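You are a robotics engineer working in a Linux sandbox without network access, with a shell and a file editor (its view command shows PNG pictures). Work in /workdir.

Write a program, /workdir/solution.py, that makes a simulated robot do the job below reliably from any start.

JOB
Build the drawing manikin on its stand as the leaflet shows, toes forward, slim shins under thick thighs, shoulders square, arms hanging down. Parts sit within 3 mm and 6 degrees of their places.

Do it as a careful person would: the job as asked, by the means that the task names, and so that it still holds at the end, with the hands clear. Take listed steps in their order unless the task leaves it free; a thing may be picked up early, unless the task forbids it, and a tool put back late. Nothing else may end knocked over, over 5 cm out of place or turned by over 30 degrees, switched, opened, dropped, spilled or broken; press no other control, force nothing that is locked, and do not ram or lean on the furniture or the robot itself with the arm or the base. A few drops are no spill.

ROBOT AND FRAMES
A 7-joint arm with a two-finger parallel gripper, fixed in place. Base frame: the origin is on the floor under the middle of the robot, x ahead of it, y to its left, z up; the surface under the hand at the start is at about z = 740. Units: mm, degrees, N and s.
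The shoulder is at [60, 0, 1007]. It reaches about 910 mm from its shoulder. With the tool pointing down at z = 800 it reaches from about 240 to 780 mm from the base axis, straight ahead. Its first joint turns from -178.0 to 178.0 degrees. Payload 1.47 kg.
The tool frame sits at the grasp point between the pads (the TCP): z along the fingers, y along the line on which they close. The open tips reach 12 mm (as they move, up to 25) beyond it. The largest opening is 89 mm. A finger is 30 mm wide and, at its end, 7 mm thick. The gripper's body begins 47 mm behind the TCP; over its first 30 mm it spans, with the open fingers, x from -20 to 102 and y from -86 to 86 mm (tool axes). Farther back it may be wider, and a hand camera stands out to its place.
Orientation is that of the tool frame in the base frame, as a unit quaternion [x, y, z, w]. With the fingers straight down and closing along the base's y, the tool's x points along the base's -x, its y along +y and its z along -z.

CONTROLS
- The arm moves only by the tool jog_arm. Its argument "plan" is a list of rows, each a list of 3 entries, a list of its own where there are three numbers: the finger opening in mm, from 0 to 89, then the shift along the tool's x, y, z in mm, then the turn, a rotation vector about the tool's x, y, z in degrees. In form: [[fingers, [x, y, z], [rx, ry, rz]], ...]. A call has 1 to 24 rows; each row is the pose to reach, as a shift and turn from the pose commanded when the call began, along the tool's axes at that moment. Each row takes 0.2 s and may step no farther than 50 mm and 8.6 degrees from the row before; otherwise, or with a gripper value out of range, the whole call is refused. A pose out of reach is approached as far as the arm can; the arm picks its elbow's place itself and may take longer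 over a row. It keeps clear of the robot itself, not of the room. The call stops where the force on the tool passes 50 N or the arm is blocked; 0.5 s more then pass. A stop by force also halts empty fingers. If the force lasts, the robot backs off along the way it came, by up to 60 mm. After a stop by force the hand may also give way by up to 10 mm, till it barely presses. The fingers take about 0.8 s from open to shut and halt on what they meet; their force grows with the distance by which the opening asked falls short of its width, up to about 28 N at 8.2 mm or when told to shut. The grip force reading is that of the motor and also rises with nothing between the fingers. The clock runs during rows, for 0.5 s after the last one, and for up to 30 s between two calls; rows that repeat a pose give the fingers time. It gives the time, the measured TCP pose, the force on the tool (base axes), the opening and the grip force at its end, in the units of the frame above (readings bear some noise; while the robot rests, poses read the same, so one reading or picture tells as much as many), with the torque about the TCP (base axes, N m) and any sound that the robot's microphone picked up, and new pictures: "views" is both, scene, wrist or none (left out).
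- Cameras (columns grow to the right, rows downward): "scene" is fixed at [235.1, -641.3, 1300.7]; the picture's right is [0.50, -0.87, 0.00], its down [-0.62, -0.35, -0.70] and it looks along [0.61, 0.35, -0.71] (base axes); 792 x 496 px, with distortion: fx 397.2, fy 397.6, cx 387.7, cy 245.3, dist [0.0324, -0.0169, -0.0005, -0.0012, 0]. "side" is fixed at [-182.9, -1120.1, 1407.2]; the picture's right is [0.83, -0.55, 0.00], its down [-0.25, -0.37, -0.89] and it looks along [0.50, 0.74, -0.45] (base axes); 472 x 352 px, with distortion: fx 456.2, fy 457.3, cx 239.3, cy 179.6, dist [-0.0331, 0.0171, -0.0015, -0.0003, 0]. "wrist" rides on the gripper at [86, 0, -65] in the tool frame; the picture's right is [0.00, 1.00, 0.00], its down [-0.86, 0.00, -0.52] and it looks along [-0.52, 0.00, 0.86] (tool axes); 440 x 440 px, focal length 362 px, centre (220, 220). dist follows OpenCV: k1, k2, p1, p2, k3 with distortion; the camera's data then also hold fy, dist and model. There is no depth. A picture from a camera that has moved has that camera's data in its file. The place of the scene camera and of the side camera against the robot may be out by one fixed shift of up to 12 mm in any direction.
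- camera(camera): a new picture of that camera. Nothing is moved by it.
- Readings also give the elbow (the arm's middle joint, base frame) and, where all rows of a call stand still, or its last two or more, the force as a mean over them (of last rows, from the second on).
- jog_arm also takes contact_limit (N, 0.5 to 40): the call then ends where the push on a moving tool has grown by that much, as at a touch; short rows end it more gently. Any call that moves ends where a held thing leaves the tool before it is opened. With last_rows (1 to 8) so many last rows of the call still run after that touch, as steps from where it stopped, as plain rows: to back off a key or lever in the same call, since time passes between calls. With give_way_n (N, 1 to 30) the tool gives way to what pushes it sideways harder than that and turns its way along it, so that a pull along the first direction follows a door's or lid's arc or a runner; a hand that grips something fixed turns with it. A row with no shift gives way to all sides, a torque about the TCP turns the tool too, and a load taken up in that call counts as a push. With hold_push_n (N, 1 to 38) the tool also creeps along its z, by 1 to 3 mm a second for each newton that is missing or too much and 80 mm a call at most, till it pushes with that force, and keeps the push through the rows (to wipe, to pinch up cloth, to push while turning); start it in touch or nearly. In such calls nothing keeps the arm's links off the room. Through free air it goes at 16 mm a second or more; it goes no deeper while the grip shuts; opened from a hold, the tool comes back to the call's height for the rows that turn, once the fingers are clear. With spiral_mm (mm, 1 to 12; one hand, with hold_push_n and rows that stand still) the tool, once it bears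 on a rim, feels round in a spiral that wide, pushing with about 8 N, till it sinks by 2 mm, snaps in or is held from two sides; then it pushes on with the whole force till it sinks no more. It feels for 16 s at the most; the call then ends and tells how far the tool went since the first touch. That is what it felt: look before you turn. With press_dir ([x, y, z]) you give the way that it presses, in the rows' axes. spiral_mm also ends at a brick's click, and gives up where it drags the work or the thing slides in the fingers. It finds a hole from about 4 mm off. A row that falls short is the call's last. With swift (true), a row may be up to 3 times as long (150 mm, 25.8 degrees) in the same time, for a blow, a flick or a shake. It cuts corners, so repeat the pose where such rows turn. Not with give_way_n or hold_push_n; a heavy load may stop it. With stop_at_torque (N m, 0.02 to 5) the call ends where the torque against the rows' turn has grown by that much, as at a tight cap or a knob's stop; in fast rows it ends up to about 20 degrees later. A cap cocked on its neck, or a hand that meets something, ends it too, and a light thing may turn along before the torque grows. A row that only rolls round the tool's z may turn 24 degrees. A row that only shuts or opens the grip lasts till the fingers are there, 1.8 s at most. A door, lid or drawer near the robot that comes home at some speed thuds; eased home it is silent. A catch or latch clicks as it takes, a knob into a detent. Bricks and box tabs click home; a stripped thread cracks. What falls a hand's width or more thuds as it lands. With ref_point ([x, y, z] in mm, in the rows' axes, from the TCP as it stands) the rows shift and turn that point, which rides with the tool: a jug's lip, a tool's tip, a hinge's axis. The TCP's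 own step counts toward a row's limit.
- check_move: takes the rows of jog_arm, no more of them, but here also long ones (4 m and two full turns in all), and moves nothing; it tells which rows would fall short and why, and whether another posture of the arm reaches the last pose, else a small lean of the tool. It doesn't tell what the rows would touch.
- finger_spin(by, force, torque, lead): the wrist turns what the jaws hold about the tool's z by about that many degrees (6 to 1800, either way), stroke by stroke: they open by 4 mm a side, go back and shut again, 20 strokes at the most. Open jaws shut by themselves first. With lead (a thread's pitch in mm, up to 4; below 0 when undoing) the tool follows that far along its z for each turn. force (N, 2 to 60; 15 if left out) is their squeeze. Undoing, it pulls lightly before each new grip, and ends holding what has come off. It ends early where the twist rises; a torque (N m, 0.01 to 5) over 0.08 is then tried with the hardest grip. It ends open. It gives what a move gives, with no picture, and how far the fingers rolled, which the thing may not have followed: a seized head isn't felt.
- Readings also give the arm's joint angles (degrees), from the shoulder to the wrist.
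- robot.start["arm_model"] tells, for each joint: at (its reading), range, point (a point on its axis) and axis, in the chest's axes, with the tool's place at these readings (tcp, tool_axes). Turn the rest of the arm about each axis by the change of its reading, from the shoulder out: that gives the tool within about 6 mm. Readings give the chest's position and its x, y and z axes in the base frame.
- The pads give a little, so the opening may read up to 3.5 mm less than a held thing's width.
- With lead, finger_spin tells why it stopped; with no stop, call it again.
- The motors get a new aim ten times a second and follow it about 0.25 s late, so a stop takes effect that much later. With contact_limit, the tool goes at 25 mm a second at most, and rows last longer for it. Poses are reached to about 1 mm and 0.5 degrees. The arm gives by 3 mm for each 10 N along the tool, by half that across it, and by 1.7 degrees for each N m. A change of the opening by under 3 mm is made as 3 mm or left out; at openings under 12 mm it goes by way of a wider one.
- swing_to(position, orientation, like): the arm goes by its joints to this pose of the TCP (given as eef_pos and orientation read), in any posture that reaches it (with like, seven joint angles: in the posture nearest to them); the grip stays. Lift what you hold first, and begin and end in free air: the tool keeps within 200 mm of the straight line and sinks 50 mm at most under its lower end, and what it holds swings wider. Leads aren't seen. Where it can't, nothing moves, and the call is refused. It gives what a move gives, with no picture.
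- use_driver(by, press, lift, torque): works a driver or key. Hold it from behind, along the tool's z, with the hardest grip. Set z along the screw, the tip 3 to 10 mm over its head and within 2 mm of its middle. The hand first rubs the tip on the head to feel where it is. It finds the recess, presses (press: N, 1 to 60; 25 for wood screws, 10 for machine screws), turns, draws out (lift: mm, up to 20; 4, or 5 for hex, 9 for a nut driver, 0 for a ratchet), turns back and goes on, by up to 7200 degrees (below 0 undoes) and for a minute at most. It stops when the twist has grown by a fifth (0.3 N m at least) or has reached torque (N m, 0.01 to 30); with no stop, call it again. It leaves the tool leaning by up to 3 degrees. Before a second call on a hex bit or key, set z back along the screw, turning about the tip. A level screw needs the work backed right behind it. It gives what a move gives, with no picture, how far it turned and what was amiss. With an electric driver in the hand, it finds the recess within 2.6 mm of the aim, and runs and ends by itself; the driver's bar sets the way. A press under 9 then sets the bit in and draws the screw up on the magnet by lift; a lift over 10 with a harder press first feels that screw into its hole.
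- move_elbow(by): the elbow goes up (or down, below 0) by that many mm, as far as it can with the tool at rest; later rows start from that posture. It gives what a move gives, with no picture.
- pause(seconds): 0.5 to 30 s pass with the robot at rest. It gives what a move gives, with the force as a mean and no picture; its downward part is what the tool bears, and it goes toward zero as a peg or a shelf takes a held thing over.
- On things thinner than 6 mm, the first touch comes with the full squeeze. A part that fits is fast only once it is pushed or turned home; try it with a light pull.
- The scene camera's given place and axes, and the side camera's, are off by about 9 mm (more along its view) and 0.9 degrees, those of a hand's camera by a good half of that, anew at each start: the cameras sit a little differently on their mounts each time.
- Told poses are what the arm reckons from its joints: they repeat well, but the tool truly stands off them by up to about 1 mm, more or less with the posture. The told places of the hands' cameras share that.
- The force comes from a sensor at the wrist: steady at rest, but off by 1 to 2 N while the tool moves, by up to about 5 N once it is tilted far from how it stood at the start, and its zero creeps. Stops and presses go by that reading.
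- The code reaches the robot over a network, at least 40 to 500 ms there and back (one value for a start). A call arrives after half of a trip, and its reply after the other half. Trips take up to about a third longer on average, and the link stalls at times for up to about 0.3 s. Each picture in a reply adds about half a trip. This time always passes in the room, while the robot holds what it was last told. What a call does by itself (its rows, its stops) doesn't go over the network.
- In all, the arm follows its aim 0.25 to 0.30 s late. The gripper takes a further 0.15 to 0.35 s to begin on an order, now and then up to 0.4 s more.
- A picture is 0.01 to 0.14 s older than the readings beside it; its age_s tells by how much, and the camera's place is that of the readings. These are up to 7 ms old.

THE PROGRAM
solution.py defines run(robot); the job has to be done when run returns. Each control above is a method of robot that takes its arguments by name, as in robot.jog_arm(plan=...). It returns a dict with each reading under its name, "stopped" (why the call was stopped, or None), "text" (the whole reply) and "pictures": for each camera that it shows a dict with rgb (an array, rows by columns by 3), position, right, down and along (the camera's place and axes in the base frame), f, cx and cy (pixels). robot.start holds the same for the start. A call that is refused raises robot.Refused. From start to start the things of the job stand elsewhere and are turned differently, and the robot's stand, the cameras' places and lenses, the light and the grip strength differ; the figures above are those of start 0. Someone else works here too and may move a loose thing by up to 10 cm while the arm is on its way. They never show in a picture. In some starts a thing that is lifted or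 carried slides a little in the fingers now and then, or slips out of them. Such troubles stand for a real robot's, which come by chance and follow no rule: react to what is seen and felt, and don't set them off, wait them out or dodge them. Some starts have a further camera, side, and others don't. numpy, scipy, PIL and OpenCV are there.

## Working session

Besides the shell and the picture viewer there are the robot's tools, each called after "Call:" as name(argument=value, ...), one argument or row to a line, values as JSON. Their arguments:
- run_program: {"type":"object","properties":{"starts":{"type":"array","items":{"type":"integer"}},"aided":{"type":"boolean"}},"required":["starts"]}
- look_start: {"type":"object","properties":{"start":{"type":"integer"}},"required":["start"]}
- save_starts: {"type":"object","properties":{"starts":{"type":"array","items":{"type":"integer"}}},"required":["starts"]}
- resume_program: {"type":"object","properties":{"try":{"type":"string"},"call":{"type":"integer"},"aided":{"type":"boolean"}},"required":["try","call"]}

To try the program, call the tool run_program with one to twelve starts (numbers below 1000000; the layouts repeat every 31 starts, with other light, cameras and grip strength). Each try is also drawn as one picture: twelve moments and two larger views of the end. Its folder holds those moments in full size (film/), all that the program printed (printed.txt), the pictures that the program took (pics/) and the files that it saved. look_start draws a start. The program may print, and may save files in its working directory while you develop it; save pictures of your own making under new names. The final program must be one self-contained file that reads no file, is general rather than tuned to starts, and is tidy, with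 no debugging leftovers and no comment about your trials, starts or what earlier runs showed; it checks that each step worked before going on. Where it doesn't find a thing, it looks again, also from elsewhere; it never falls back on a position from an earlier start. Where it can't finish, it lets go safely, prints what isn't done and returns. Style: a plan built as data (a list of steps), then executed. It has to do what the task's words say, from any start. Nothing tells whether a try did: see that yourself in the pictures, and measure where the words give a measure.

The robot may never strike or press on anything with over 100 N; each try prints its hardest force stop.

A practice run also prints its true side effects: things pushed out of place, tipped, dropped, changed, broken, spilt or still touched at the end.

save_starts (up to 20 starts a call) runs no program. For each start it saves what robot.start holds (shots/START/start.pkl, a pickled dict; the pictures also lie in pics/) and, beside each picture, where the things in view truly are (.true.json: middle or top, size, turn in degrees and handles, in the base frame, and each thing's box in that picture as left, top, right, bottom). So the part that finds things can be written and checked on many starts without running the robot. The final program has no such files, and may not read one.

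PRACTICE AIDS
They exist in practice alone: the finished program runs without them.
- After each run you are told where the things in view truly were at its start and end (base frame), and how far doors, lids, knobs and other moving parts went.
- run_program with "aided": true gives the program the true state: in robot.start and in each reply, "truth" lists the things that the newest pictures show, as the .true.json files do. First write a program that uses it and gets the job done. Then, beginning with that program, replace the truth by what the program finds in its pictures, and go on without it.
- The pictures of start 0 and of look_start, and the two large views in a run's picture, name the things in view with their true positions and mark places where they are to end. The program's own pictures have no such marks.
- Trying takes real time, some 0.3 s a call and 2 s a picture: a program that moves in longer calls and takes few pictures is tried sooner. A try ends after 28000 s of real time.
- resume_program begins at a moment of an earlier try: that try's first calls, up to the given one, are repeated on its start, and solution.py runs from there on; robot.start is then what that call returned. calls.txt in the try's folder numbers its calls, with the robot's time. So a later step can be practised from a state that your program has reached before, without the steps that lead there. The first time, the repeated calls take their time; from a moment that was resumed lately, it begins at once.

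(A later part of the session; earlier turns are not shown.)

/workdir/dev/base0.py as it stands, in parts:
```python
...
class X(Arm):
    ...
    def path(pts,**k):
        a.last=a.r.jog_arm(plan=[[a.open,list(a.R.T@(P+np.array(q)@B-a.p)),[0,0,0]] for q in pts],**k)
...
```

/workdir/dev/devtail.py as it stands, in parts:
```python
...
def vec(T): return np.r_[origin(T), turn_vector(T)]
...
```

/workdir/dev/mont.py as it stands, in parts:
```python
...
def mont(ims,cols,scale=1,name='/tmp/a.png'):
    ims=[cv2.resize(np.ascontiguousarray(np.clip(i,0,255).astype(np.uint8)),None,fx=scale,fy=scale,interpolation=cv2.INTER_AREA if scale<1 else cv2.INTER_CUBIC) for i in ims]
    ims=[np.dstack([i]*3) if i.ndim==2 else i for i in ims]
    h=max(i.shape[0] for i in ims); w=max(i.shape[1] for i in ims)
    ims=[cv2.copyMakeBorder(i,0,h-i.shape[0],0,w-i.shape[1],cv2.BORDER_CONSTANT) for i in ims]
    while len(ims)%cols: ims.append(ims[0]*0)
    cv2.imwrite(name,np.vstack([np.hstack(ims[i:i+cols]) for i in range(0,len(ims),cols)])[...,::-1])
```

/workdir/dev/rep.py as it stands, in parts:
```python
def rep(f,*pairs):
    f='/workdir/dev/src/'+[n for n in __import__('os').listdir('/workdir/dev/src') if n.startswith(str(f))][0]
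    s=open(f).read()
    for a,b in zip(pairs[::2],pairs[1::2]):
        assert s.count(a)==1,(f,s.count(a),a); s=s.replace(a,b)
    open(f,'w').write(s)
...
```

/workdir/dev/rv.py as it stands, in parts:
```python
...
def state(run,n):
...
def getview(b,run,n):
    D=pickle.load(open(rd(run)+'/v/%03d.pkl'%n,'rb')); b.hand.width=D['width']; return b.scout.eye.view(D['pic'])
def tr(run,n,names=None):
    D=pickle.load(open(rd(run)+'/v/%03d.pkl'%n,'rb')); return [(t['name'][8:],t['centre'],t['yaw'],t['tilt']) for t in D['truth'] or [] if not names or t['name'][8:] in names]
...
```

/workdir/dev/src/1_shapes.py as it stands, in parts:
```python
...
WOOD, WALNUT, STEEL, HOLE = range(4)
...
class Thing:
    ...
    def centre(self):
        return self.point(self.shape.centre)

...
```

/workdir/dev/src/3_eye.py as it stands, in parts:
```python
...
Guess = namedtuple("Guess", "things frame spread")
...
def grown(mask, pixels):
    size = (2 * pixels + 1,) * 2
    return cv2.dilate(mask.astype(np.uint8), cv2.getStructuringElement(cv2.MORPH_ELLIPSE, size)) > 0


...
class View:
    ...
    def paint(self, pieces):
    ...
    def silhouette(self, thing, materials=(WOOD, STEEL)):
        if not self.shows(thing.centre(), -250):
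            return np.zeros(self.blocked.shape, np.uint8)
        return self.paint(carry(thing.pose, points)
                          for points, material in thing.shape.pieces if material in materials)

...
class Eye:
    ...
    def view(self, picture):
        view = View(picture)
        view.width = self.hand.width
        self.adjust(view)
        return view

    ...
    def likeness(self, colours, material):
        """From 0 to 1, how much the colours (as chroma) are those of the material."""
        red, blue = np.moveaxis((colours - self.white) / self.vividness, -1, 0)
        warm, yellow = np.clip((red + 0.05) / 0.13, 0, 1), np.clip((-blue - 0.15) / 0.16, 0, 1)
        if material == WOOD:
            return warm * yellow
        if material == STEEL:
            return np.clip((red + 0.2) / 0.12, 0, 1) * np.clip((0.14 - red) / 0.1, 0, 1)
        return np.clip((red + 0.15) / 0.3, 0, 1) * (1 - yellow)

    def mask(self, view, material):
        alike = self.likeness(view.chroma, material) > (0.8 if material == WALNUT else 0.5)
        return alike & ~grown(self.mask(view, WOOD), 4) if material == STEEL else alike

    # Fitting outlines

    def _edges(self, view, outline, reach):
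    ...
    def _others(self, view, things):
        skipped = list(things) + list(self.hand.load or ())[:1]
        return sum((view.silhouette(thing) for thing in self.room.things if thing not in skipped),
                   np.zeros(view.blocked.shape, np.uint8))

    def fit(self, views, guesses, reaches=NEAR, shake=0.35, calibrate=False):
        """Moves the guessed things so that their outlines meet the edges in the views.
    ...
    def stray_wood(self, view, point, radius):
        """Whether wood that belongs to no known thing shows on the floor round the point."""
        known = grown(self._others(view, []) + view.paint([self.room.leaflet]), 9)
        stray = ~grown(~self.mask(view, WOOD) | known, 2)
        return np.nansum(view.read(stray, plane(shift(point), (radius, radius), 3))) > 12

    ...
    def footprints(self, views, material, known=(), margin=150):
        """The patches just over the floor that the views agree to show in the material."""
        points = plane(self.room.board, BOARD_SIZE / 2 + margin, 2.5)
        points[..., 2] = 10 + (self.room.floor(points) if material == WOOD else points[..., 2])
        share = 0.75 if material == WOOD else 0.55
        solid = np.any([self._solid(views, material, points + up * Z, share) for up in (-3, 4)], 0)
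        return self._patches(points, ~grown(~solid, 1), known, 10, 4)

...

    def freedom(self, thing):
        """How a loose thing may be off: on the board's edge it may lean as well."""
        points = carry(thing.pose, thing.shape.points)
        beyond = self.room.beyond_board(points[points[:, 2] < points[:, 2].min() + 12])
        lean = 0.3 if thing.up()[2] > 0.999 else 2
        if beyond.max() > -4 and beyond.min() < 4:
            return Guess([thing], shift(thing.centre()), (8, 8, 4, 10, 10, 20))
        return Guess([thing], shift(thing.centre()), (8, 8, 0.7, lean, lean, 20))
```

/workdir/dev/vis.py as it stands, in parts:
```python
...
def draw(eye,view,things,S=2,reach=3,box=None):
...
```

```bash
cd /workdir/dev; cat src/6_builder.py; cat devtail.py build.py rep.py rv.py
```

```text
# --------------------------------------------------------------------------- building

# Where to feel for a pin, around the place at which it was seen.
PECKS = np.vstack([0 * X] + [carry(turn(np.outer(turns, Z)), X * radius)
                             for radius, turns in ((1.7, range(0, 360, 60)), (3.2, range(0, 360, 36)))])


class Builder:
    """The plan's actions. way_out leads from where the hand works into free air."""

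    def __init__(self, robot):
        self.room = Room(Reach(robot.start))
        self.hand, self.planner = Hand(robot, self.room), Planner(self.room)
        self.scout = Scout(robot, self.hand)
        self.done, self.way_out, self.lay_with = set(), 0 * Z, Z

    def steps_left(self):
        return [step for step in PLAN if step.name not in (self.scout.parts if step.part else self.done)]

    # Handling

    def take(self, grasp, lift=CLEAR):
        """Looks at the part once more, grips it and lifts it."""
        hand, eye, thing, way = self.hand, self.scout.eye, grasp.thing, grasp.way
        hand.grip(way.opening)
        hand.travel(grasp.pick.empty)
        view, before = self.scout.snap(), thing.centre()
        eye.fit([view], [eye.freedom(thing)])
        note("take", thing.shape.name, grasp.cost, way.cost, vec(grasp.hold), thing.centre() - before, thing.match, thing.seen)  #D
        if thing.match < 0.55 or norm(thing.centre() - before) > 6:
            raise Trouble(f"the {thing.shape.name} is not where it was")
        if eye.stray_wood(view, thing.centre(), 90):
            raise Trouble(f"something new lies by the {thing.shape.name}")
        pose = thing.pose @ grasp.hold @ way.roll
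        pose = shift(Z * max(2 - self.room.floor_space(pose[None], way.grip.width)[0], 0)) @ pose
        self.way_out, self.lay_with = origin(hand.pose - pose), thing.up()
        hand.move(shift(unit(self.way_out) * 80) @ pose)
        hand.move(pose, step=6, touch=5)
        hand.grip(0)
        note("width", hand.width, origin(hand.pose - pose))  #D
        if not -4 < hand.width - way.grip.width < 2.5:
            hand.grip(way.opening)
            raise Trouble(f"the fingers missed the {thing.shape.name}")
        held = way.roll @ inv(hand.pose) @ thing.pose
        hand.load = (thing, shift(-Y * carry(held, way.grip.point)[1]) @ held)
        self.way_out = Z * CLEAR
        hand.move(shift(Z * lift) @ hand.aim, step=15)
        self.way_out = Z * (CLEAR - lift)

    def leave(self):
        """Opens the fingers and draws back."""
        hand, thing = self.hand, self.hand.load[0]
        hand.load = None
        hand.grip(min(hand.width + room_to_leave(thing.shape), 89))
        hover = self.planner.hover(hand.aim[None], hand.opening)[0]
        self.way_out = origin(hover - hand.aim)
        hand.move(hand.aim @ shift(-15 * Z), step=2.5)
        hand.glide(hover, step=15)
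        self.way_out = 0 * Z

    def set_down(self, goal):
        """Lowers the part in the fingers to the goal, or until it touches, and lets go."""
        hand = self.hand
        pose = goal @ inv(hand.load[1])
        self.way_out = Z * CLEAR
        hand.glide(shift(Z * min(20, origin(hand.aim - pose)[2])) @ pose, step=20, touch=6)
        hand.glide(shift(-3 * Z) @ pose, step=1.5, touch=3)
        self.leave()

    def fetch(self, step):
        """Brings the step's part before its place, if need be by way of a better spot."""
        later = self.steps_left()[1:]
        for _ in range(4):
            grasp, direct = self.planner.next_grasp(self.room.stand.pose, step, later)
            self.take(grasp)
            self.hand.travel(grasp.place.laden)
            if direct:
                return grasp
            self.scout.fit_load(self.scout.snap())
            self.set_down(grasp.goal)
            self.scout.eye.fit([self.scout.snap()], [self.scout.eye.freedom(grasp.thing)], WIDE)
        raise Trouble(f"there is no good grip on the {step.part}")

    def sight(self, grasp, step, offsets):
        """Measures the part in the fingers and the figure from beside the place, and returns."""
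        hand, room, scout, views = self.hand, self.room, self.scout, []
        pose = room.reach.forward(grasp.place.laden[None])[0]
        joints = room.reach.follow(pose @ shift(offsets), grasp.place.laden)
        free = joints[room.space(joints, hand.width, room.obstacles(but=[grasp.thing]), hand.load) > 12]
        for posture in [*free[:2], grasp.place.laden]:
            hand.travel(posture)
            views.append(scout.fit_load(scout.snap()))
        scout.fit_figure(views, stand_too=step.on == ["stand"])
        note("sight", len(views), [(name, vec(inv(room.stand.pose @ scout.parts[name].home) @ scout.parts[name].pose), scout.parts[name].match, scout.parts[name].seen) for name in step.on])  #D
        if grasp.thing.match < 0.4 or norm(turn_vector(hand.load[1] @ grasp.hold)) > 25:
            raise Trouble(f"the {step.part} sits badly in the fingers")
        if any(scout.parts[name].match < 0.4 for name in step.on):
            raise Trouble("the figure is not as it was left")

    def finish(self, step, grasp):
        """Lets go of a mounted part and checks that it stays."""
        scout, thing = self.scout, grasp.thing
        thing.home = inv(self.room.stand.pose) @ grasp.goal
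        scout.parts[step.name] = thing
        self.leave()
        scout.fit_figure([scout.snap()])
        note("after", step.name, vec(inv(self.room.stand.pose @ thing.home) @ thing.pose), scout.misfit(thing), thing.match, thing.seen)  #D
        if thing.match < 0.4:
            raise Trouble(f"the {step.name} did not stay in its place")

    def recover(self):
        """Backs out, puts down what is still in the fingers, and has the room looked over."""
        hand, room = self.hand, self.room
        self.done -= {"overview", "last look"}
        if hand.load:
            thing, held = hand.load
            hand.load = None
            hand.grip(0)
            if hand.width > 2.5:
                hand.load = (thing, held)
            else:
                room.things.remove(thing)
        hand.glide(shift(self.way_out) @ hand.aim, step=5)
        self.way_out = 0 * Z
        if hand.load:
            self.scout.fit_load(self.scout.snap())
            goals, costs = self.planner.parking(thing, self.lay_with)
            poses = goals @ inv(hand.load[1])
            places = self.planner.stations(poses, hand.width, hand.width + 8, room.obstacles(but=[thing]), Z * CLEAR)
            costs += [place.cost for place in places] + angle(axis(poses, 2), -Z) ** 2 / 100
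            if costs.min() == np.inf:
                raise Trouble(f"there is no place to put the {thing.shape.name} down")
            hand.travel(places[costs.argmin()].laden)
            self.set_down(goals[costs.argmin()])

    # The plan's actions

    def take_stock(self, step):
        self.scout.take_stock()

    def set_stand(self, step):
        """Turns the stand, if need be, to where the hand can reach both shoulders."""
        stand = self.room.stand
        degrees = self.planner.stand_turn(stand)
        note("turn", degrees)  #D
        if degrees:
            grasp = self.planner.twist(stand, degrees)
            self.take(grasp, lift=3)
            self.hand.move(about(stand.pose, turn(Z * degrees)) @ self.hand.aim)
            self.set_down(shift(-3 * Z) @ level(stand.pose))
            stand.pose = shift(0, 0, origin(grasp.goal - stand.pose)[2]) @ level(stand.pose)
            self.scout.fit_figure(self.scout.figure_views(), stand_too=True)
            note("stand", vec(inv(grasp.goal) @ stand.pose), stand.match, stand.marks)  #D
            if stand.match < 0.5 or norm(turn_vector(inv(grasp.goal) @ stand.pose)) > 8:
                raise Trouble("the stand did not turn with the hand")
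        if axis(stand.pose, 1) @ origin(stand.pose) < 0:
            stand.pose = stand.pose @ turn(Z * 180)

    def stack(self, step):
        """Lowers a part over the pin, or the two pins, below it."""
        hand, scout = self.hand, self.scout
        grasp = self.fetch(step)
        home = inv(self.room.stand.pose) @ grasp.goal
        for pecks in (PECKS[:7], PECKS, PECKS):
            self.sight(grasp, step, np.outer((55, -55, 35, -35), Y))
            goal = self.room.stand.pose @ home
            self.way_out = Z * (step.depth + STAND_OFF)
            if self.feel_for_pin(self.over_pins(step, goal), pecks):
                seat = shift(-6 * Z) @ goal @ inv(hand.load[1])
                for force in (4, 9):
                    hand.glide(seat, step=1.6, touch=force)
                    if origin(grasp.thing.pose - goal)[2] < 1.2:
                        break
                note("seat", origin(grasp.thing.pose - goal))  #D
                scout.fit_load(scout.snap())
                error = inv(goal) @ grasp.thing.pose
                note("seated", vec(error))  #D
                if norm(origin(error)) < 3 and angle(axis(error, 2), Z) < 6:
                    return self.finish(step, grasp._replace(goal=goal))
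            hand.move(shift(Z * origin(grasp.place.pose + shift(self.way_out) - hand.aim)[2]) @ hand.aim, step=6)
            self.way_out = 0 * Z
        raise Trouble(f"the {step.name} does not go on its pin")

    def over_pins(self, step, goal):
        """The pose in which the part's holes meet the tips of the pins as they were seen."""
        owners = [self.scout.parts[name] for name in step.on]
        tips = np.array([min(map(owner.point, owner.shape.tips), key=lambda tip: norm(tip - origin(goal)))
                         for owner in owners])
        twist = wrap(heading(tips[0] - tips[-1]) - heading(axis(goal, 0)), 180) if len(tips) > 1 else 0
        note("pins", tips.mean(0) - origin(goal), twist)  #D
        return shift(tips.mean(0) - origin(goal)) @ goal @ turn(Z * twist)

    def feel_for_pin(self, entry, pecks):
        """Dips the part at one spot after the other until it sinks over the pin."""
        hand = self.hand
        hand.move(shift(12 * Z) @ entry @ inv(hand.load[1]), step=15)
        for offset in pecks:
            above = shift(offset + 2.5 * Z) @ entry @ inv(hand.load[1])
            if not hand.glide(above, step=4, touch=4):
                hand.glide(shift(-9 * Z) @ above, step=1.4, touch=4)
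            note("peck", offset[:2], origin(hand.pose - above))  #D
            if origin(above - hand.pose)[2] > 7:
                return True
            hand.move(shift(3 * Z) @ hand.aim)
        return False

    def hang(self, step):
        """Brings an arm's pin into the shoulder's hole.

        The figure yields to the pin without a force to feel. So the pin leans on the chest
        above the hole and slides down until it is caught; then it is worked in.
        """
        hand = self.hand
        grasp = self.fetch(step)
        goal = grasp.goal
        for sideways in ((0, 1.8, -1.8), (0, 1.5, -1.5, 3, -3, 4.5, -4.5)):
            self.sight(grasp, step, np.array([(25, 0, -20), (0, 0, -35)]))
            chest = self.scout.parts["chest"]
            mouth = min(chest.point(SHOULDER * [(1, 1, 1), (-1, 1, 1)]), key=lambda p: norm(p - origin(goal)))
            entry = shift(mouth - carry(goal, ARM_PIN)) @ goal
            note("mouth", origin(inv(goal) @ entry))  #D
            self.way_out = axis(goal, 0) * (step.depth + STAND_OFF)
            for across in sideways:
                self.push(entry, (8, across, 4), 8)
                self.push(entry, (-9, across, 4), 2)
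                caught = self.push(entry, (-9, across, -3), 0.3, touch=1.5)
                note("sweep", across, caught, origin(inv(entry) @ grasp.thing.pose))  #D
                if caught and self.pin_depth(grasp) > 3:
                    return self.work_in(step, grasp)
                self.push(entry, (8, across, -1), 2.5)
            self.push(entry, (STAND_OFF, 0, 0), 10)
            self.way_out = 0 * Z
        raise Trouble(f"the {step.name} does not find its hole")

    def push(self, frame, offset, step, touch=None):
        """Moves the part in the fingers to the offset from the frame; tells if it was stopped."""
        return self.hand.glide(frame @ shift(offset) @ inv(self.hand.load[1]), step, touch)

    def pin_depth(self, grasp):
        """How deep the pin of the arm in the fingers is in the chest, which may lean away."""
        scout, side = self.scout, axis(inv(self.room.stand.pose) @ grasp.goal, 0)
        view = scout.fit_load(scout.snap())
        scout.fit_figure([view], leans=turn(np.outer(np.arange(-0.6, 4, 0.25), np.cross(side, Z))))
        tip = carry(inv(scout.parts["chest"].pose), grasp.thing.point(ARM_PIN))
        note("depth", tip, scout.parts["chest"].match, vec(inv(self.room.stand.pose @ scout.parts["chest"].home) @ scout.parts["chest"].pose))  #D
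        return SHOULDER[0] - abs(tip[0])

    def work_in(self, step, grasp):
        """Pushes the caught pin home; a little weight on it after each push frees it to slide."""
        level_with_hole = shift(Z * (origin(grasp.thing.pose - grasp.goal)[2] + 1.4)) @ grasp.goal
        for pushes in ((0, 3, 5), (5, 8), (8, 11)):
            for past in pushes:
                self.push(level_with_hole, (-past, 0, 0), 1.5)
                self.push(level_with_hole, (-past, 0, -2), 0.25, touch=1)
            self.push(level_with_hole, (0, 0, -0.5), 1.5)
            if self.pin_depth(grasp) > step.depth - 1:
                return self.finish(step, grasp)
        raise Trouble(f"the {step.name} does not go home")

    def inspect(self, step):
        """Looks at the figure from all round."""
        scout = self.scout
        views = scout.figure_views()
        scout.find_mounted(views)
        for name, thing in scout.parts.items():
            note("final", name, vec(inv(self.room.stand.pose @ thing.home) @ thing.pose), scout.misfit(thing), thing.match)  #D


def run(robot):
    builder, failures = Builder(robot), Counter()
    begin(builder)  #D
    while steps := builder.steps_left():
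        step = steps[0]
        note("STEP", step.name)  #D
        try:
            getattr(builder, step.action)(step)
            builder.done.add(step.name)
        except Trouble as trouble:
            print(f"{step.name}: {trouble}")
            note("TROUBLE", trouble)  #D
            failures[step.name] += 1
            builder.recover()
            if failures[step.name] >= TRIES:
                print("Not done:", ", ".join(left.name for left in builder.steps_left() if left.part))
                return
    print("The manikin is built.")


import pickle, time, os, sys, traceback
np.set_printoptions(precision=2, suppress=True, linewidth=220)
T0, NV, B = time.time(), [0], []
def vec(T): return np.r_[origin(T), turn_vector(T)]
def fmt(x):
    if isinstance(x, (float, np.floating)): return "%.2f" % x
    if isinstance(x, (list, tuple)): return "(" + " ".join(map(fmt, x)) + ")"
    return str(x)
def note(*a):
    with open("notes.txt", "a") as f: print("%4d %3d" % (time.time() - T0, NV[0]), *map(fmt, a), file=f)
def begin(b): B.append(b); pickle.dump(dict(b.hand.robot.start), open("start.pkl", "wb"))
def log_view(s, reply):
    NV[0] += 1; h, e, r = s.hand, s.eye, s.room
    names = {id(t): n for n, t in s.parts.items()}
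    d = dict(pic=reply["pictures"]["wrist"], truth=reply.get("truth"), pose=h.pose, joints=h.joints, width=h.width, error=e.error, white=e.white, vividness=e.vividness, board=r.board, studs=r.studs,
             things=[(t.shape.name, t.pose, t.home, names.get(id(t)), bool(h.load and h.load[0] is t)) for t in r.things])
    os.makedirs("v", exist_ok=True); pickle.dump(d, open("v/%03d.pkl" % NV[0], "wb"))
import os,sys,re
src=''.join(open('/workdir/dev/src/'+f).read() for f in sorted(os.listdir('/workdir/dev/src')) if f.endswith('.py'))
if 'final' in sys.argv: src=''.join(l for l in src.splitlines(True) if not l.rstrip().endswith('#D'))
else: src='import os; os.environ["OMP_NUM_THREADS"]=os.environ["OPENBLAS_NUM_THREADS"]="1"\n'*0+src+open('/workdir/dev/devtail.py').read()+(open(sys.argv[1]).read() if len(sys.argv)>1 else '')
compile(src,'s','exec'); open('/workdir/solution.py','w').write(src); print(len(src.splitlines()),'lines')
def rep(f,*pairs):
    f='/workdir/dev/src/'+[n for n in __import__('os').listdir('/workdir/dev/src') if n.startswith(str(f))][0]
    s=open(f).read()
    for a,b in zip(pairs[::2],pairs[1::2]):
        assert s.count(a)==1,(f,s.count(a),a); s=s.replace(a,b)
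    open(f,'w').write(s)
def between(f,a,b,new):
    f='/workdir/dev/src/'+[n for n in __import__('os').listdir('/workdir/dev/src') if n.startswith(str(f))][0]
    s=open(f).read(); assert s.count(a)==1,(s.count(a),a); i=s.index(a); j=s.index(b,i+1) if b else len(s)
    open(f,'w').write(s[:i]+new+s[j:])
from vis import *
import vis,glob
def fmt(x):
    if isinstance(x, (float, np.floating)): return "%.2f" % x
    if isinstance(x, (list, tuple)): return "(" + " ".join(map(fmt, x)) + ")"
    return str(x)
vis.note=lambda *a:print(*map(fmt,a)); vis.vec=vec=lambda T:np.r_[origin(T),turn_vector(T)]
def rd(run): return run if '/' in run else glob.glob(f'/workdir/runs/{run.replace("_","_start")}')[0]
def state(run,n):
    d=rd(run); st=pickle.load(open(d+'/start.pkl','rb')); D=pickle.load(open(d+'/v/%03d.pkl'%n,'rb'))
    b=Builder(type('R',(),dict(start=st))); r,h,s=b.room,b.hand,b.scout; e=s.eye
    r.set_board(D['board']); r.studs=D['studs']; e.error,e.white,e.vividness=D['error'],D['white'],D['vividness']; h.pose=h.aim=D['pose']; h.joints=D['joints']; h.width=D['width']; P={}
    for name,pose,home,step,held in D['things']:
        t=Thing(SHAPES[name],pose); t.home=home; r.things.append(t)
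        if step: P[step]=t
        if held: h.hold(t)
    s.parts={p.name:P[p.name] for p in PLAN if p.name in P}; r.stand=P.get('stand'); b.truth=D['truth']
    return b,e.view(D['pic'])
def getview(b,run,n):
    D=pickle.load(open(rd(run)+'/v/%03d.pkl'%n,'rb')); b.hand.width=D['width']; return b.scout.eye.view(D['pic'])
def tr(run,n,names=None):
    D=pickle.load(open(rd(run)+'/v/%03d.pkl'%n,'rb')); return [(t['name'][8:],t['centre'],t['yaw'],t['tilt']) for t in D['truth'] or [] if not names or t['name'][8:] in names]
if __name__=='__main__':
    ims=[]
    for n in map(int,sys.argv[2:]):
        b,v=state(sys.argv[1],n); im=np.ascontiguousarray(draw(b.scout.eye,v,b.room.things,S=2 if len(sys.argv)<7 else 1)); cv2.putText(im,str(n),(5,20),0,.7,(255,0,0),2); ims.append(im)
    mont(ims,2 if len(ims)<5 else 4)
```

```bash
cd /workdir/dev; export OMP_NUM_THREADS=1; cat vis.py mont.py; cat /workdir/runs/021_start0/notes.txt | head -60; cat > tmp/t3.py <<'E'
import sys; sys.path.insert(0,'/workdir/dev')
from rv import *
b,v=state('021_0',15); e=b.scout.eye
w=e.mask(v,WOOD); wa=e.mask(v,WALNUT)
im=v.rgb.copy(); im2=im.copy(); im2[w]=(255,0,0); im2[wa]=(0,0,255)
mont([cv2.resize(np.uint8(i),None,fx=2,fy=2,interpolation=cv2.INTER_NEAREST) for i in (im,im2)],2)
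E
python tmp/t3.py
```

```text
import sys,time,pickle,os
src=''.join(open('/workdir/dev/src/'+f).read() for f in sorted(os.listdir('/workdir/dev/src')) if f[0] in '123456')
for a,b in getattr(sys,'PATCH',[]): assert a in src,a; src=src.replace(a,b)
open(f'/tmp/m{os.getpid()}.py','w').write(src); exec(compile(src,f'/tmp/m{os.getpid()}.py','exec'))
from mont import mont
np.set_printoptions(precision=2,suppress=True,linewidth=200)
def load(path):
    D=pickle.load(open(path,'rb')); st=D['start']; room=Room(Reach(st)); hand=Hand(type('R',(),dict(start=st)),room); eye=Eye(hand,st)
    return D,room,hand,eye
def truths(L):
    T={}
    for l in L:
        for t in l['truth'] or []: T[tuple(t['centre'])]=dict(t,name=t['name'][8:])
    return list(T.values())
def draw(eye,view,things,S=2,reach=3,box=None):
    im=cv2.resize(np.clip(view.rgb,0,255).astype(np.uint8),None,fx=S,fy=S,interpolation=cv2.INTER_CUBIC)
    c,_=cv2.findContours(cv2.resize(np.uint8(view.blocked),None,fx=S,fy=S,interpolation=cv2.INTER_NEAREST),cv2.RETR_LIST,cv2.CHAIN_APPROX_NONE); cv2.drawContours(im,c,-1,(0,120,255),1); P=[]
    for t,o in eye._outlines(view,things,eye._others(view,things)):
        e=eye._edges(view,o,reach); P.append(o.pixels)
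        for p,m in zip(o.pixels,e): cv2.circle(im,tuple(np.int32((p+.5)*S)),1 if S>2 else 0,(0,255,255) if abs(m)<1.3 else (255,0,255) if np.isfinite(m) else (255,0,0),-1)
    if box and P:
        c=(np.vstack(P).min(0)+np.vstack(P).max(0))/2*S; im=cv2.getRectSubPix(im,(box,box),tuple(c))
    return im[::-1,::-1]
import numpy as np,cv2
def mont(ims,cols,scale=1,name='/tmp/a.png'):
    ims=[cv2.resize(np.ascontiguousarray(np.clip(i,0,255).astype(np.uint8)),None,fx=scale,fy=scale,interpolation=cv2.INTER_AREA if scale<1 else cv2.INTER_CUBIC) for i in ims]
    ims=[np.dstack([i]*3) if i.ndim==2 else i for i in ims]
    h=max(i.shape[0] for i in ims); w=max(i.shape[1] for i in ims)
    ims=[cv2.copyMakeBorder(i,0,h-i.shape[0],0,w-i.shape[1],cv2.BORDER_CONSTANT) for i in ims]
    while len(ims)%cols: ims.append(ims[0]*0)
    cv2.imwrite(name,np.vstack([np.hstack(ims[i:i+cols]) for i in range(0,len(ims),cols)])[...,::-1])
   0   0 STEP overview
  94  14 filled left foot 0.03
  94  14 filled right foot 0.05
  94  14 filled left shin 0.00
  94  14 filled right shin 0.01
  97  14 patch 352 hips [452.2   18.47 764.34] [0. 0. 1.] 1.08 1.00
  99  14 patch 303 arm [440.84 271.34 758.08] [0.27 0.96 0.03] 1.02 0.99
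 101  14 patch 287 arm [ 458.81 -518.8   758.62] [ 0.27 -0.96  0.03] 1.01 0.99
 103  14 patch 258 chest [ 538.   -409.77  781.9 ] [ 0. -0.  1.] 1.04 0.99
 105  14 patch 141 foot [ 397.12 -461.12  757.92] [ 0. -0.  1.] 1.02 0.98
 107  14 patch 119 foot [311.07 122.17 757.62] [ 0. -0.  1.] 1.01 0.98
 108  14 patch 117 waist ball [439.62 212.23 759.23] [-0. -0.  1.] 1.05 1.00
 110  14 patch 57 thigh [293.    28.05 787.79] [-0. -0.  1.] 1.02 1.00
 111  14 patch 53 head [ 576.11 -288.76  778.21] [ 0. -0.  1.] 0.99 0.99
 113  14 patch 51 thigh [582.11 -65.62 787.39] [ 0. -0.  1.] 1.02 1.00
 115  14 patch 50 shin [401.69  41.21 784.23] [-0. -0.  1.] 1.07 1.00
 117  14 patch 48 arm [ 549.36 -446.12  757.56] [0.28 0.96 0.  ] 0.11 0.15
 119  14 patch 28 shin [ 328.6  -166.35  784.12] [-0. -0.  1.] 1.03 0.99
 124  14 stock [-6.4  -1.1  -8.38 -0.7  -0.23  0.01] [ 439.06 -122.87  749.  ] [ 455.85 -176.51  748.86    0.      0.     93.71] () (stand)
 124  14 STEP stand
 125  14 turn 50
 157  15 take stand 0 0 [ -0.     0.    48.19 127.28 127.28  -0.  ] [ 0.7   0.3  -0.44] 0.58 388.00
 157  15 TROUBLE something new lies by the stand
 158  15 STEP overview
 251  29 filled left foot 0.04
 251  29 filled right foot 0.05
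 251  29 filled left shin 0.00
 251  29 filled right shin 0.01
 253  29 patch 330 hips [452.27  18.55 764.39] [ 0. -0.  1.] 1.08 1.00
 255  29 patch 295 arm [440.96 271.35 757.88] [0.27 0.96 0.03] 1.02 1.00
 256  29 patch 269 arm [ 458.97 -518.72  758.59] [ 0.28 -0.96  0.02] 1.00 0.98
 259  29 patch 244 chest [ 538.18 -409.77  781.74] [0. 0. 1.] 1.04 0.99
 260  29 patch 130 foot [ 397.41 -461.    757.9 ] [ 0. -0.  1.] 1.03 0.96
 262  29 patch 126 foot [311.26 122.14 757.66] [ 0. -0.  1.] 1.04 0.99
 263  29 patch 112 waist ball [439.64 212.33 759.09] [-0. -0.  1.] 1.05 1.00
 266  29 patch 85 thigh [582.15 -65.44 787.23] [-0. -0.  1.] 1.00 0.99
 267  29 patch 65 head [ 576.12 -288.64  778.1 ] [ 0. -0.  1.] 0.99 0.99
 269  29 patch 49 thigh [293.15  28.03 787.72] [-0. -0.  1.] 1.03 1.00
 271  29 patch 42 shin [401.79  41.45 783.92] [-0. -0.  1.] 1.02 1.00
 273  29 patch 28 shin [ 328.52 -166.38  783.97] [-0. -0.  1.] 1.04 0.98
 274  29 stock [-6.4  -1.1  -8.38 -0.7  -0.23  0.01] [ 439.06 -122.87  749.  ] [ 456.01 -176.42  748.67   -0.04   -0.     93.87] () (stand)
 274  29 STEP stand
 275  29 turn 50
 310  30 take stand 0 0 [ -0.     0.    48.19 127.28 127.28  -0.  ] [ 0.51 -0.02 -0.34] 0.58 394.00
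 310  30 TROUBLE something new lies by the stand
 312  30 STEP overview
 413  44 filled left foot 0.03
 413  44 filled right foot 0.04
 413  44 filled left shin 0.00
 413  44 filled right shin 0.00
 416  44 patch 330 hips [452.3   18.49 764.43] [0. 0. 1.] 1.05 1.00
 417  44 patch 286 arm [440.82 271.36 757.77] [0.28 0.96 0.03] 1.00 0.98
 419  44 patch 279 arm [ 458.94 -518.64  758.71] [ 0.26 -0.96  0.02] 1.04 0.99
 421  44 patch 272 chest [ 538.18 -409.91  781.69] [0. 0. 1.] 1.05 0.99
 423  44 patch 137 foot [ 397.37 -461.08  758.05] [ 0. -0.  1.] 1.05 0.99
 425  44 patch 113 foot [311.14 121.95 757.47] [ 0. -0.  1.] 1.05 0.99
 427  44 patch 113 waist ball [439.59 212.26 758.92] [-0.  0.  1.] 1.05 0.99
 429  44 patch 73 thigh [582.22 -65.55 787.2 ] [-0. -0.  1.] 1.01 1.00
 431  44 patch 61 head [ 576.28 -288.78  778.15] [ 0. -0.  1.] 0.99 0.99
 433  44 patch 50 thigh [293.13  28.01 787.7 ] [-0. -0.  1.] 1.03 1.00
```

View /tmp/a.png

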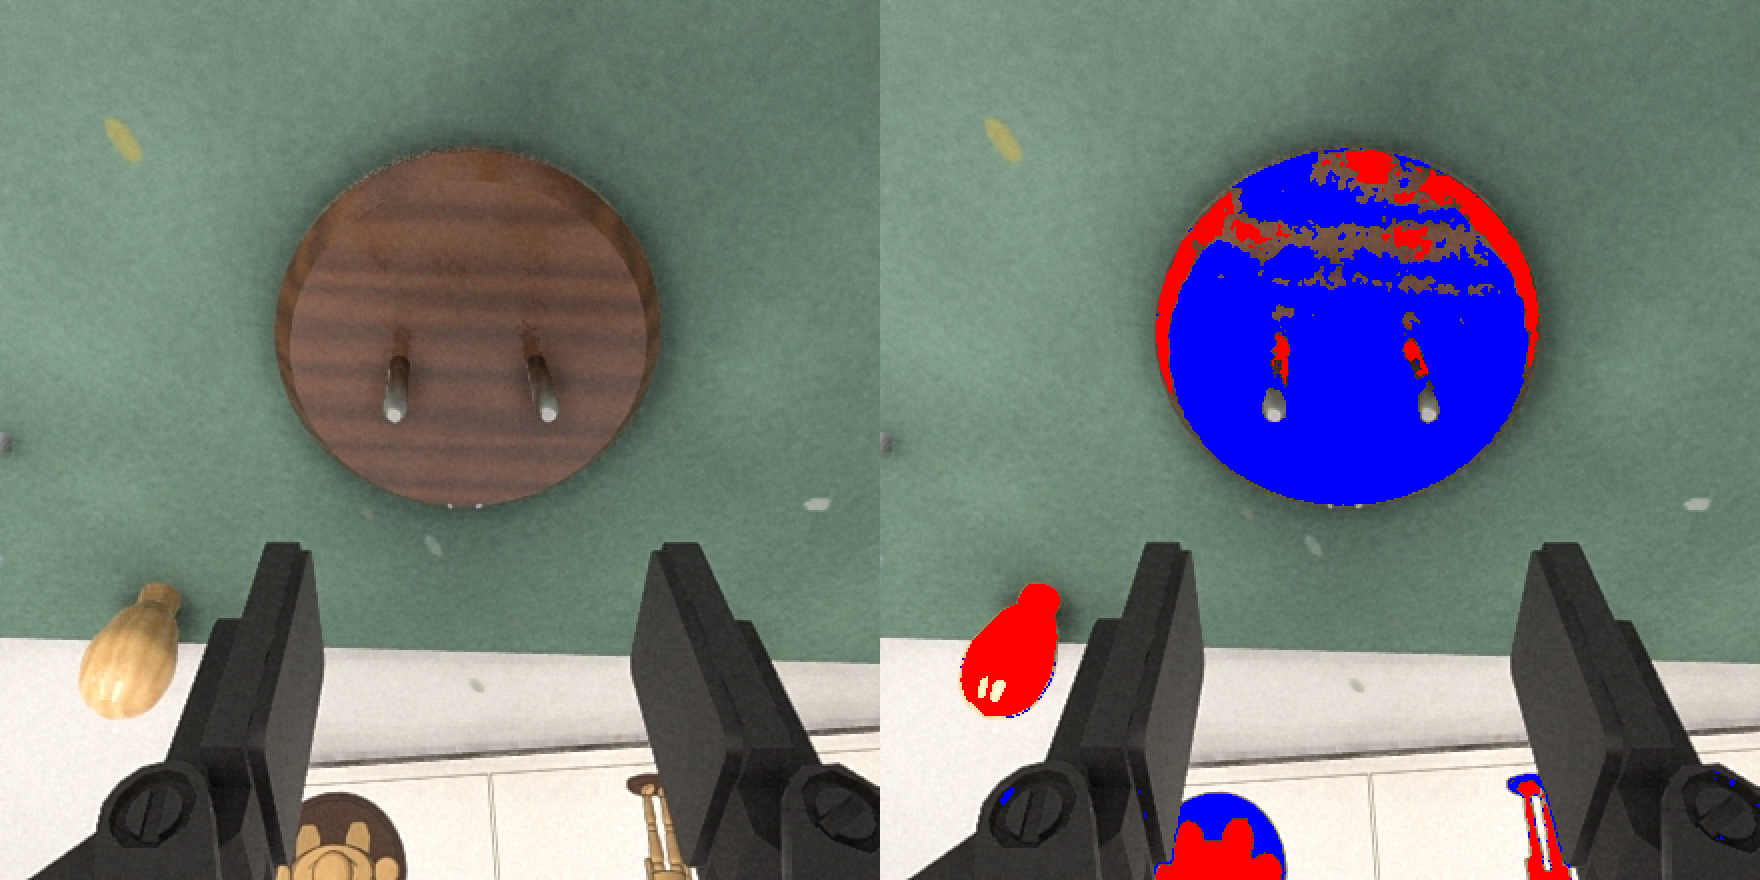

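```bash
cd /workdir/dev; export OMP_NUM_THREADS=1; cat > tmp/e1.py <<'E'
import sys; sys.path.insert(0,'/workdir/dev')
from rep import *
rep(3,'''        return np.clip((red + 0.15) / 0.3, 0, 1) * (1 - yellow)

    def mask(self, view, material):
        alike = self.likeness(view.chroma, material) > (0.8 if material == WALNUT else 0.5)
        return alike & ~grown(self.mask(view, WOOD), 4) if material == STEEL else alike
''','''        return np.clip((red + 0.15) / 0.3, 0, 1)

    def mask(self, view, material):
        alike = self.likeness(view.chroma, material) > (0.9 if material == WALNUT else 0.5)
        if material == WOOD:
            return alike
        return alike & ~grown(self.mask(view, WOOD), 4 if material == STEEL else 1)
''','''        known = grown(self._others(view, []) + view.paint([self.room.leaflet]), 9)
''','''        known = grown(self._others(view, []) + view.paint([self.room.leaflet])
                      + view.silhouette(self.room.stand, [WALNUT]), 9)
''','''    def freedom(self, thing):
        """How a loose thing may be off: on the board's edge it may lean as well."""
''','''    def freedom(self, thing):
        """How a loose thing may be off: on the board's edge it may lean as well."""
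        if thing is self.room.stand:
            return Guess([thing], thing.pose, (3, 3, 0.7, 1e-3, 1e-3, 3))
''')
E
python tmp/e1.py; cat > tmp/t3.py <<'E'
import sys; sys.path.insert(0,'/workdir/dev')
from rv import *
b,v=state('021_0',15); e=b.scout.eye
s=b.room.stand; e.fit([v],[e.freedom(s)]); print(s.match,s.marks,vec(s.pose),tr('021_0',15,['stand']),e.stray_wood(v,s.centre(),90))
vs=[getview(b,'021_0',n) for n in range(1,15)]
print([len(p) for p in e.footprints(vs[:10],WALNUT)])
e.fit(vs,[e.freedom(s)]); print(s.match,s.marks,vec(s.pose))
mont([draw(e,v,[s]) for v in vs[10:]],2)
E
python tmp/t3.py; python build.py
```

```text
0.9921875 0.3684210526315789 [ 456.41 -176.24  748.64    0.      0.     94.17] [('stand', [458.0, -176.0, 774.0], 94.0, 0)] False
[1562, 16, 5]
0.9778911564625851 0.6452328159645233 [ 455.82 -176.54  748.75    0.      0.     93.8 ]
1677 lines
```

View /tmp/a.png

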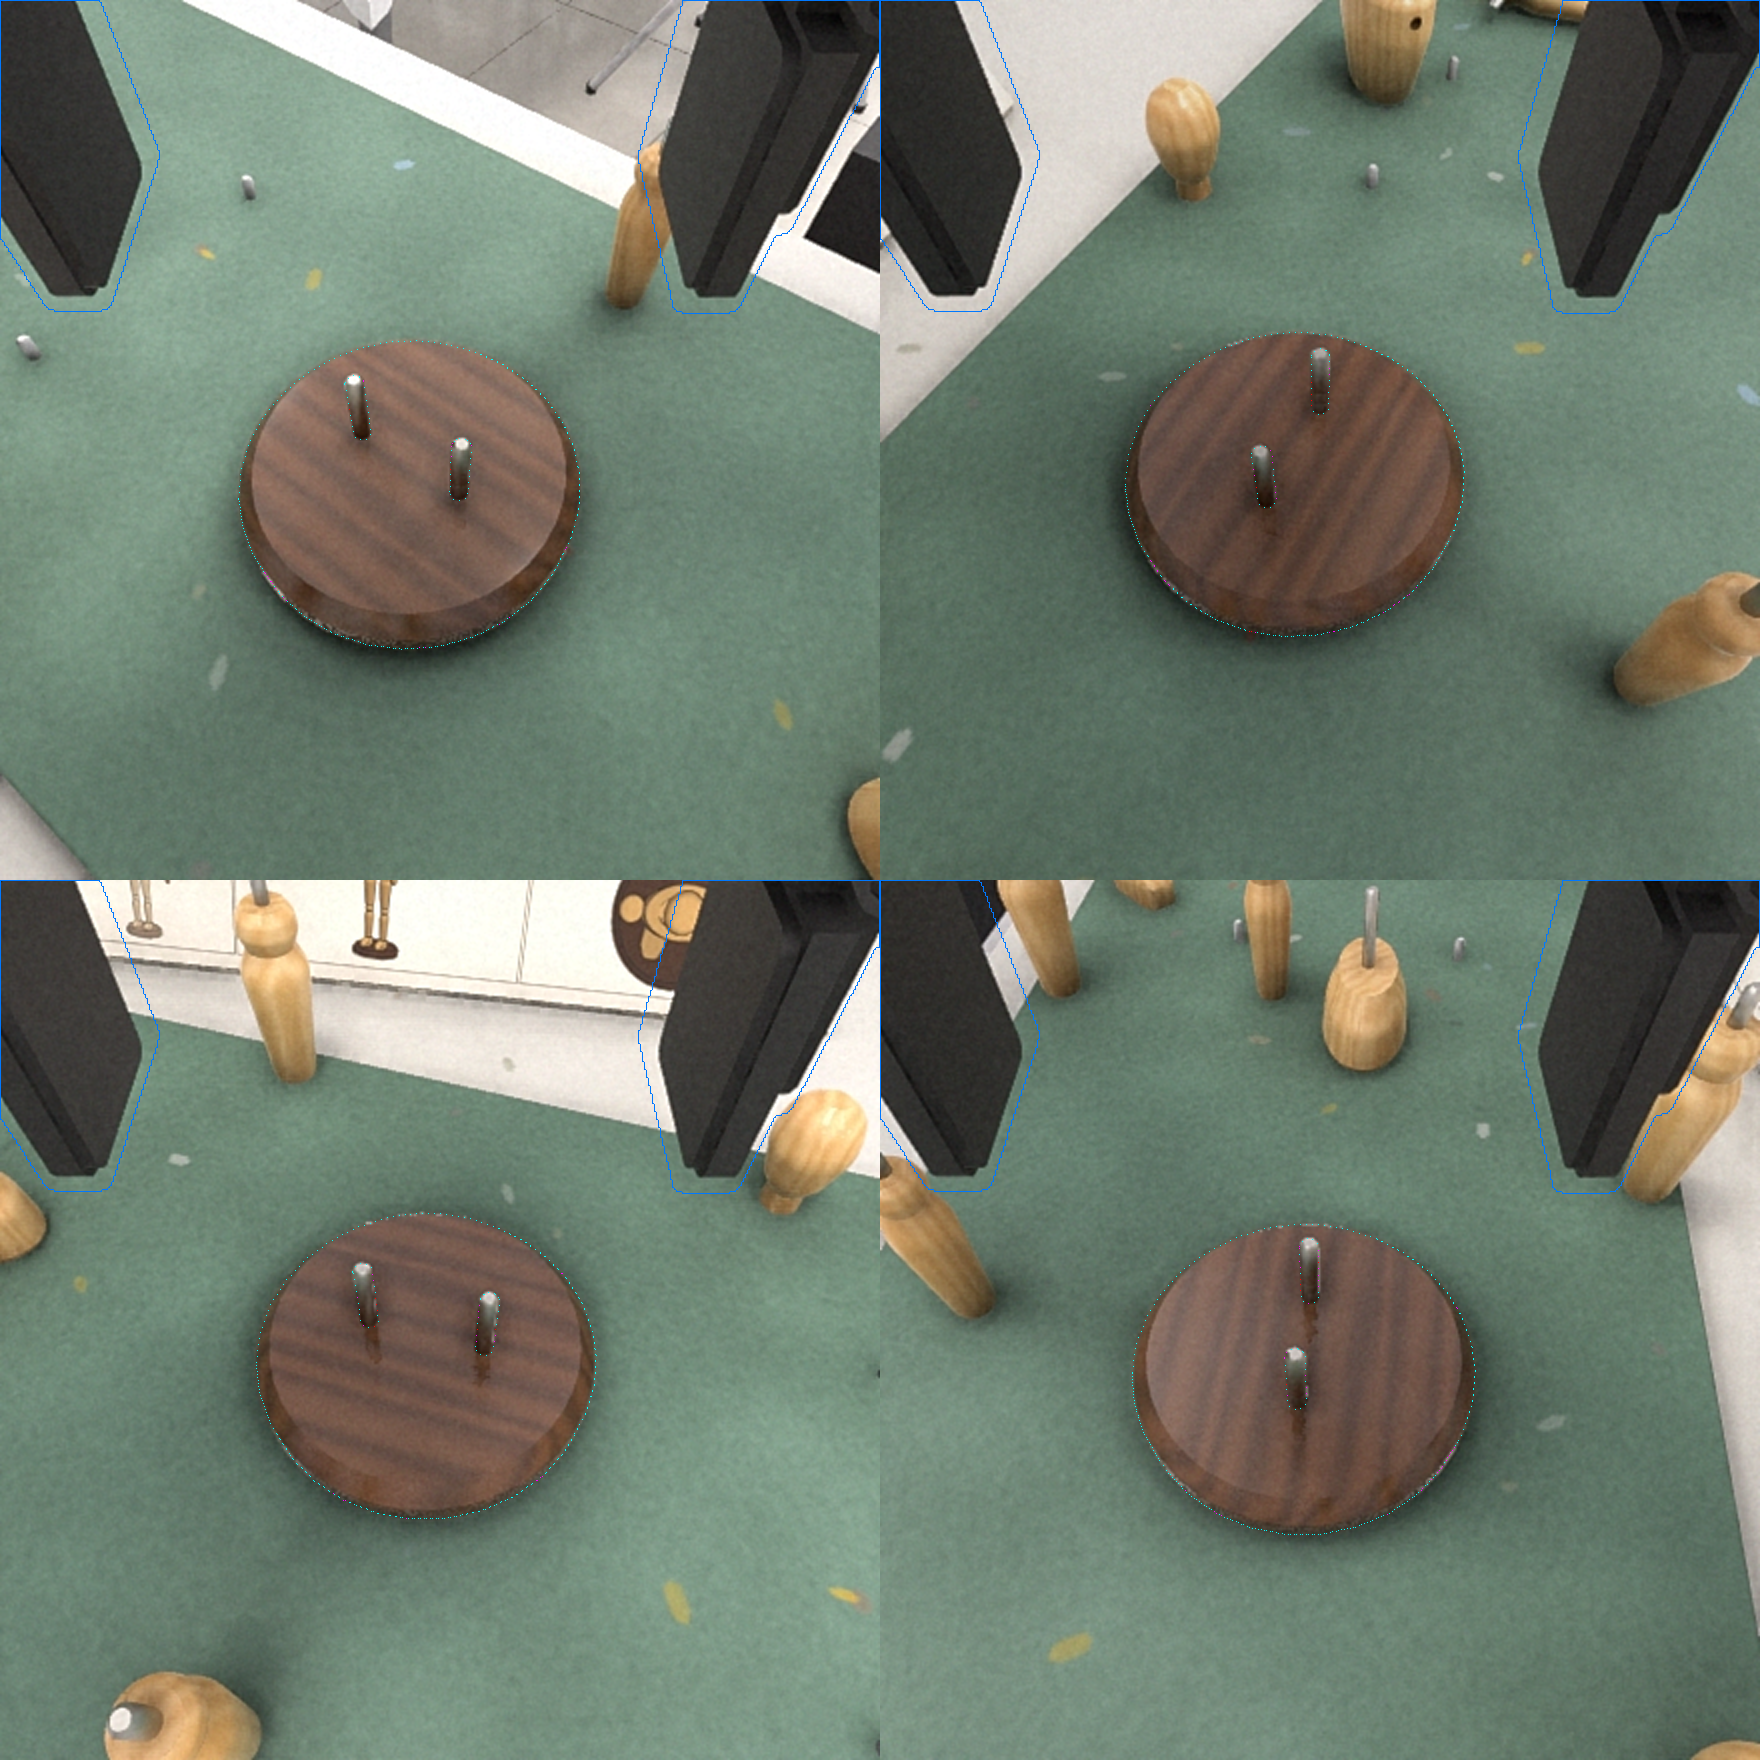

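```bash
cd /workdir/dev; echo 'TRIES = 2' > tail2.py; python build.py tail2.py
```

```text
1678 lines
```

Call:
run_program(
  starts=[0,2],
  aided=true,
)

```text
start 0: the program ran to its end; ended at 530 s after 305 calls; force stops 0; side effects: none; picture: runs/022_start0/film.png
truly, at the start (base frame, mm): manikin stand middle [458.0, -176.0, 774.0], turned 94.0 degrees; manikin foot middle [310.0, 126.0, 757.0], turned -130.0 degrees; manikin shin middle [404.0, 42.0, 791.0], turned 139.0 degrees; manikin thigh middle [295.0, 29.0, 795.0], turned -84.0 degrees; manikin foot middle [404.0, -459.0, 757.0], turned 100.0 degrees; manikin shin middle [330.0, -166.0, 791.0], turned 21.0 degrees; manikin thigh middle [584.0, -65.0, 795.0], turned -3.0 degrees; manikin hips middle [454.0, 19.0, 783.0], turned -85.0 degrees; manikin waist ball middle [442.0, 213.0, 759.0], turned 168.0 degrees; manikin chest middle [540.0, -409.0, 787.0], turned 141.0 degrees; manikin head middle [578.0, -288.0, 775.0], turned -145.0 degrees; manikin arm middle [434.0, 264.0, 757.0], turned 91.0 degrees; manikin arm middle [452.0, -509.0, 757.0], turned -89.0 degrees; manikin work board middle [441.0, -123.0, 750.0], turned -89.0 degrees; manikin leaflet middle [764.0, -80.0, 873.0], turned -80.0 degrees
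truly, at the end (base frame, mm): manikin stand middle [458.0, -172.0, 774.0], turned 140.0 degrees; manikin foot middle [524.0, 163.0, 757.0], turned 0.0 degrees; manikin shin middle [404.0, 42.0, 791.0], turned 139.0 degrees; manikin thigh middle [295.0, 29.0, 795.0], turned -84.0 degrees; manikin foot middle [404.0, -459.0, 757.0], turned 100.0 degrees; manikin shin middle [330.0, -166.0, 791.0], turned 21.0 degrees; manikin thigh middle [584.0, -65.0, 795.0], turned -3.0 degrees; manikin hips middle [454.0, 19.0, 783.0], turned -85.0 degrees; manikin waist ball middle [442.0, 213.0, 759.0], turned 168.0 degrees; manikin chest middle [540.0, -409.0, 787.0], turned 141.0 degrees; manikin head middle [578.0, -288.0, 775.0], turned -145.0 degrees; manikin arm middle [434.0, 261.0, 755.0], turned 91.0 degrees; manikin arm middle [452.0, -507.0, 755.0], turned -89.0 degrees; manikin work board middle [441.0, -123.0, 750.0], turned -89.0 degrees; manikin leaflet middle [764.0, -80.0, 873.0], turned -80.0 degrees
left foot: the left foot does not go on its pin
left foot: the left foot does not go on its pin
Not done: left foot, right foot, left shin, right shin, left thigh, right thigh, hips, waist ball, chest, head, left arm, right arm

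start 2: the program ran to its end; ended at 402 s after 275 calls; force stops 0; side effects: none; picture: runs/022_start2/film.png
truly, at the start (base frame, mm): manikin stand middle [617.0, 105.0, 774.0], turned 154.0 degrees; manikin foot middle [337.0, 342.0, 757.0], turned -108.0 degrees; manikin shin middle [105.0, 463.0, 791.0], turned 30.0 degrees; manikin thigh middle [302.0, 272.0, 795.0], turned -9.0 degrees; manikin foot middle [394.0, 375.0, 757.0], turned -163.0 degrees; manikin shin middle [609.0, -48.0, 791.0], turned -102.0 degrees; manikin thigh middle [721.0, 172.0, 795.0], turned 86.0 degrees; manikin hips middle [178.0, 424.0, 783.0], turned -175.0 degrees; manikin waist ball middle [376.0, 445.0, 759.0], turned -115.0 degrees; manikin chest middle [632.0, 253.0, 787.0], turned -60.0 degrees; manikin head middle [412.0, 192.0, 775.0], turned -117.0 degrees; manikin arm middle [155.0, 547.0, 757.0], turned 135.0 degrees; manikin arm middle [699.0, -1.0, 757.0], turned -45.0 degrees
truly, at the end (base frame, mm): manikin stand middle [615.0, 106.0, 774.0], turned 154.0 degrees; manikin foot middle [337.0, 342.0, 757.0], turned -108.0 degrees; manikin shin middle [105.0, 463.0, 791.0], turned 30.0 degrees; manikin thigh middle [302.0, 272.0, 795.0], turned -9.0 degrees; manikin foot middle [461.0, 295.0, 757.0], turned 4.0 degrees; manikin shin middle [609.0, -48.0, 791.0], turned -102.0 degrees; manikin thigh middle [721.0, 172.0, 795.0], turned 86.0 degrees; manikin hips middle [178.0, 423.0, 783.0], turned -175.0 degrees; manikin waist ball middle [376.0, 445.0, 759.0], turned -115.0 degrees; manikin chest middle [632.0, 253.0, 787.0], turned -60.0 degrees; manikin head middle [412.0, 192.0, 775.0], turned -117.0 degrees; manikin arm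 middle [155.0, 548.0, 757.0], turned 135.0 degrees; manikin arm middle [699.0, -1.0, 757.0], turned -45.0 degrees; manikin work board middle [426.0, 272.0, 750.0], turned -45.0 degrees; manikin leaflet middle [698.0, 443.0, 873.0], turned -42.0 degrees
left foot: the fingers missed the foot
left foot: the left foot does not go on its pin
Not done: left foot, right foot, left shin, right shin, left thigh, right thigh, hips, waist ball, chest, head, left arm, right arm
```

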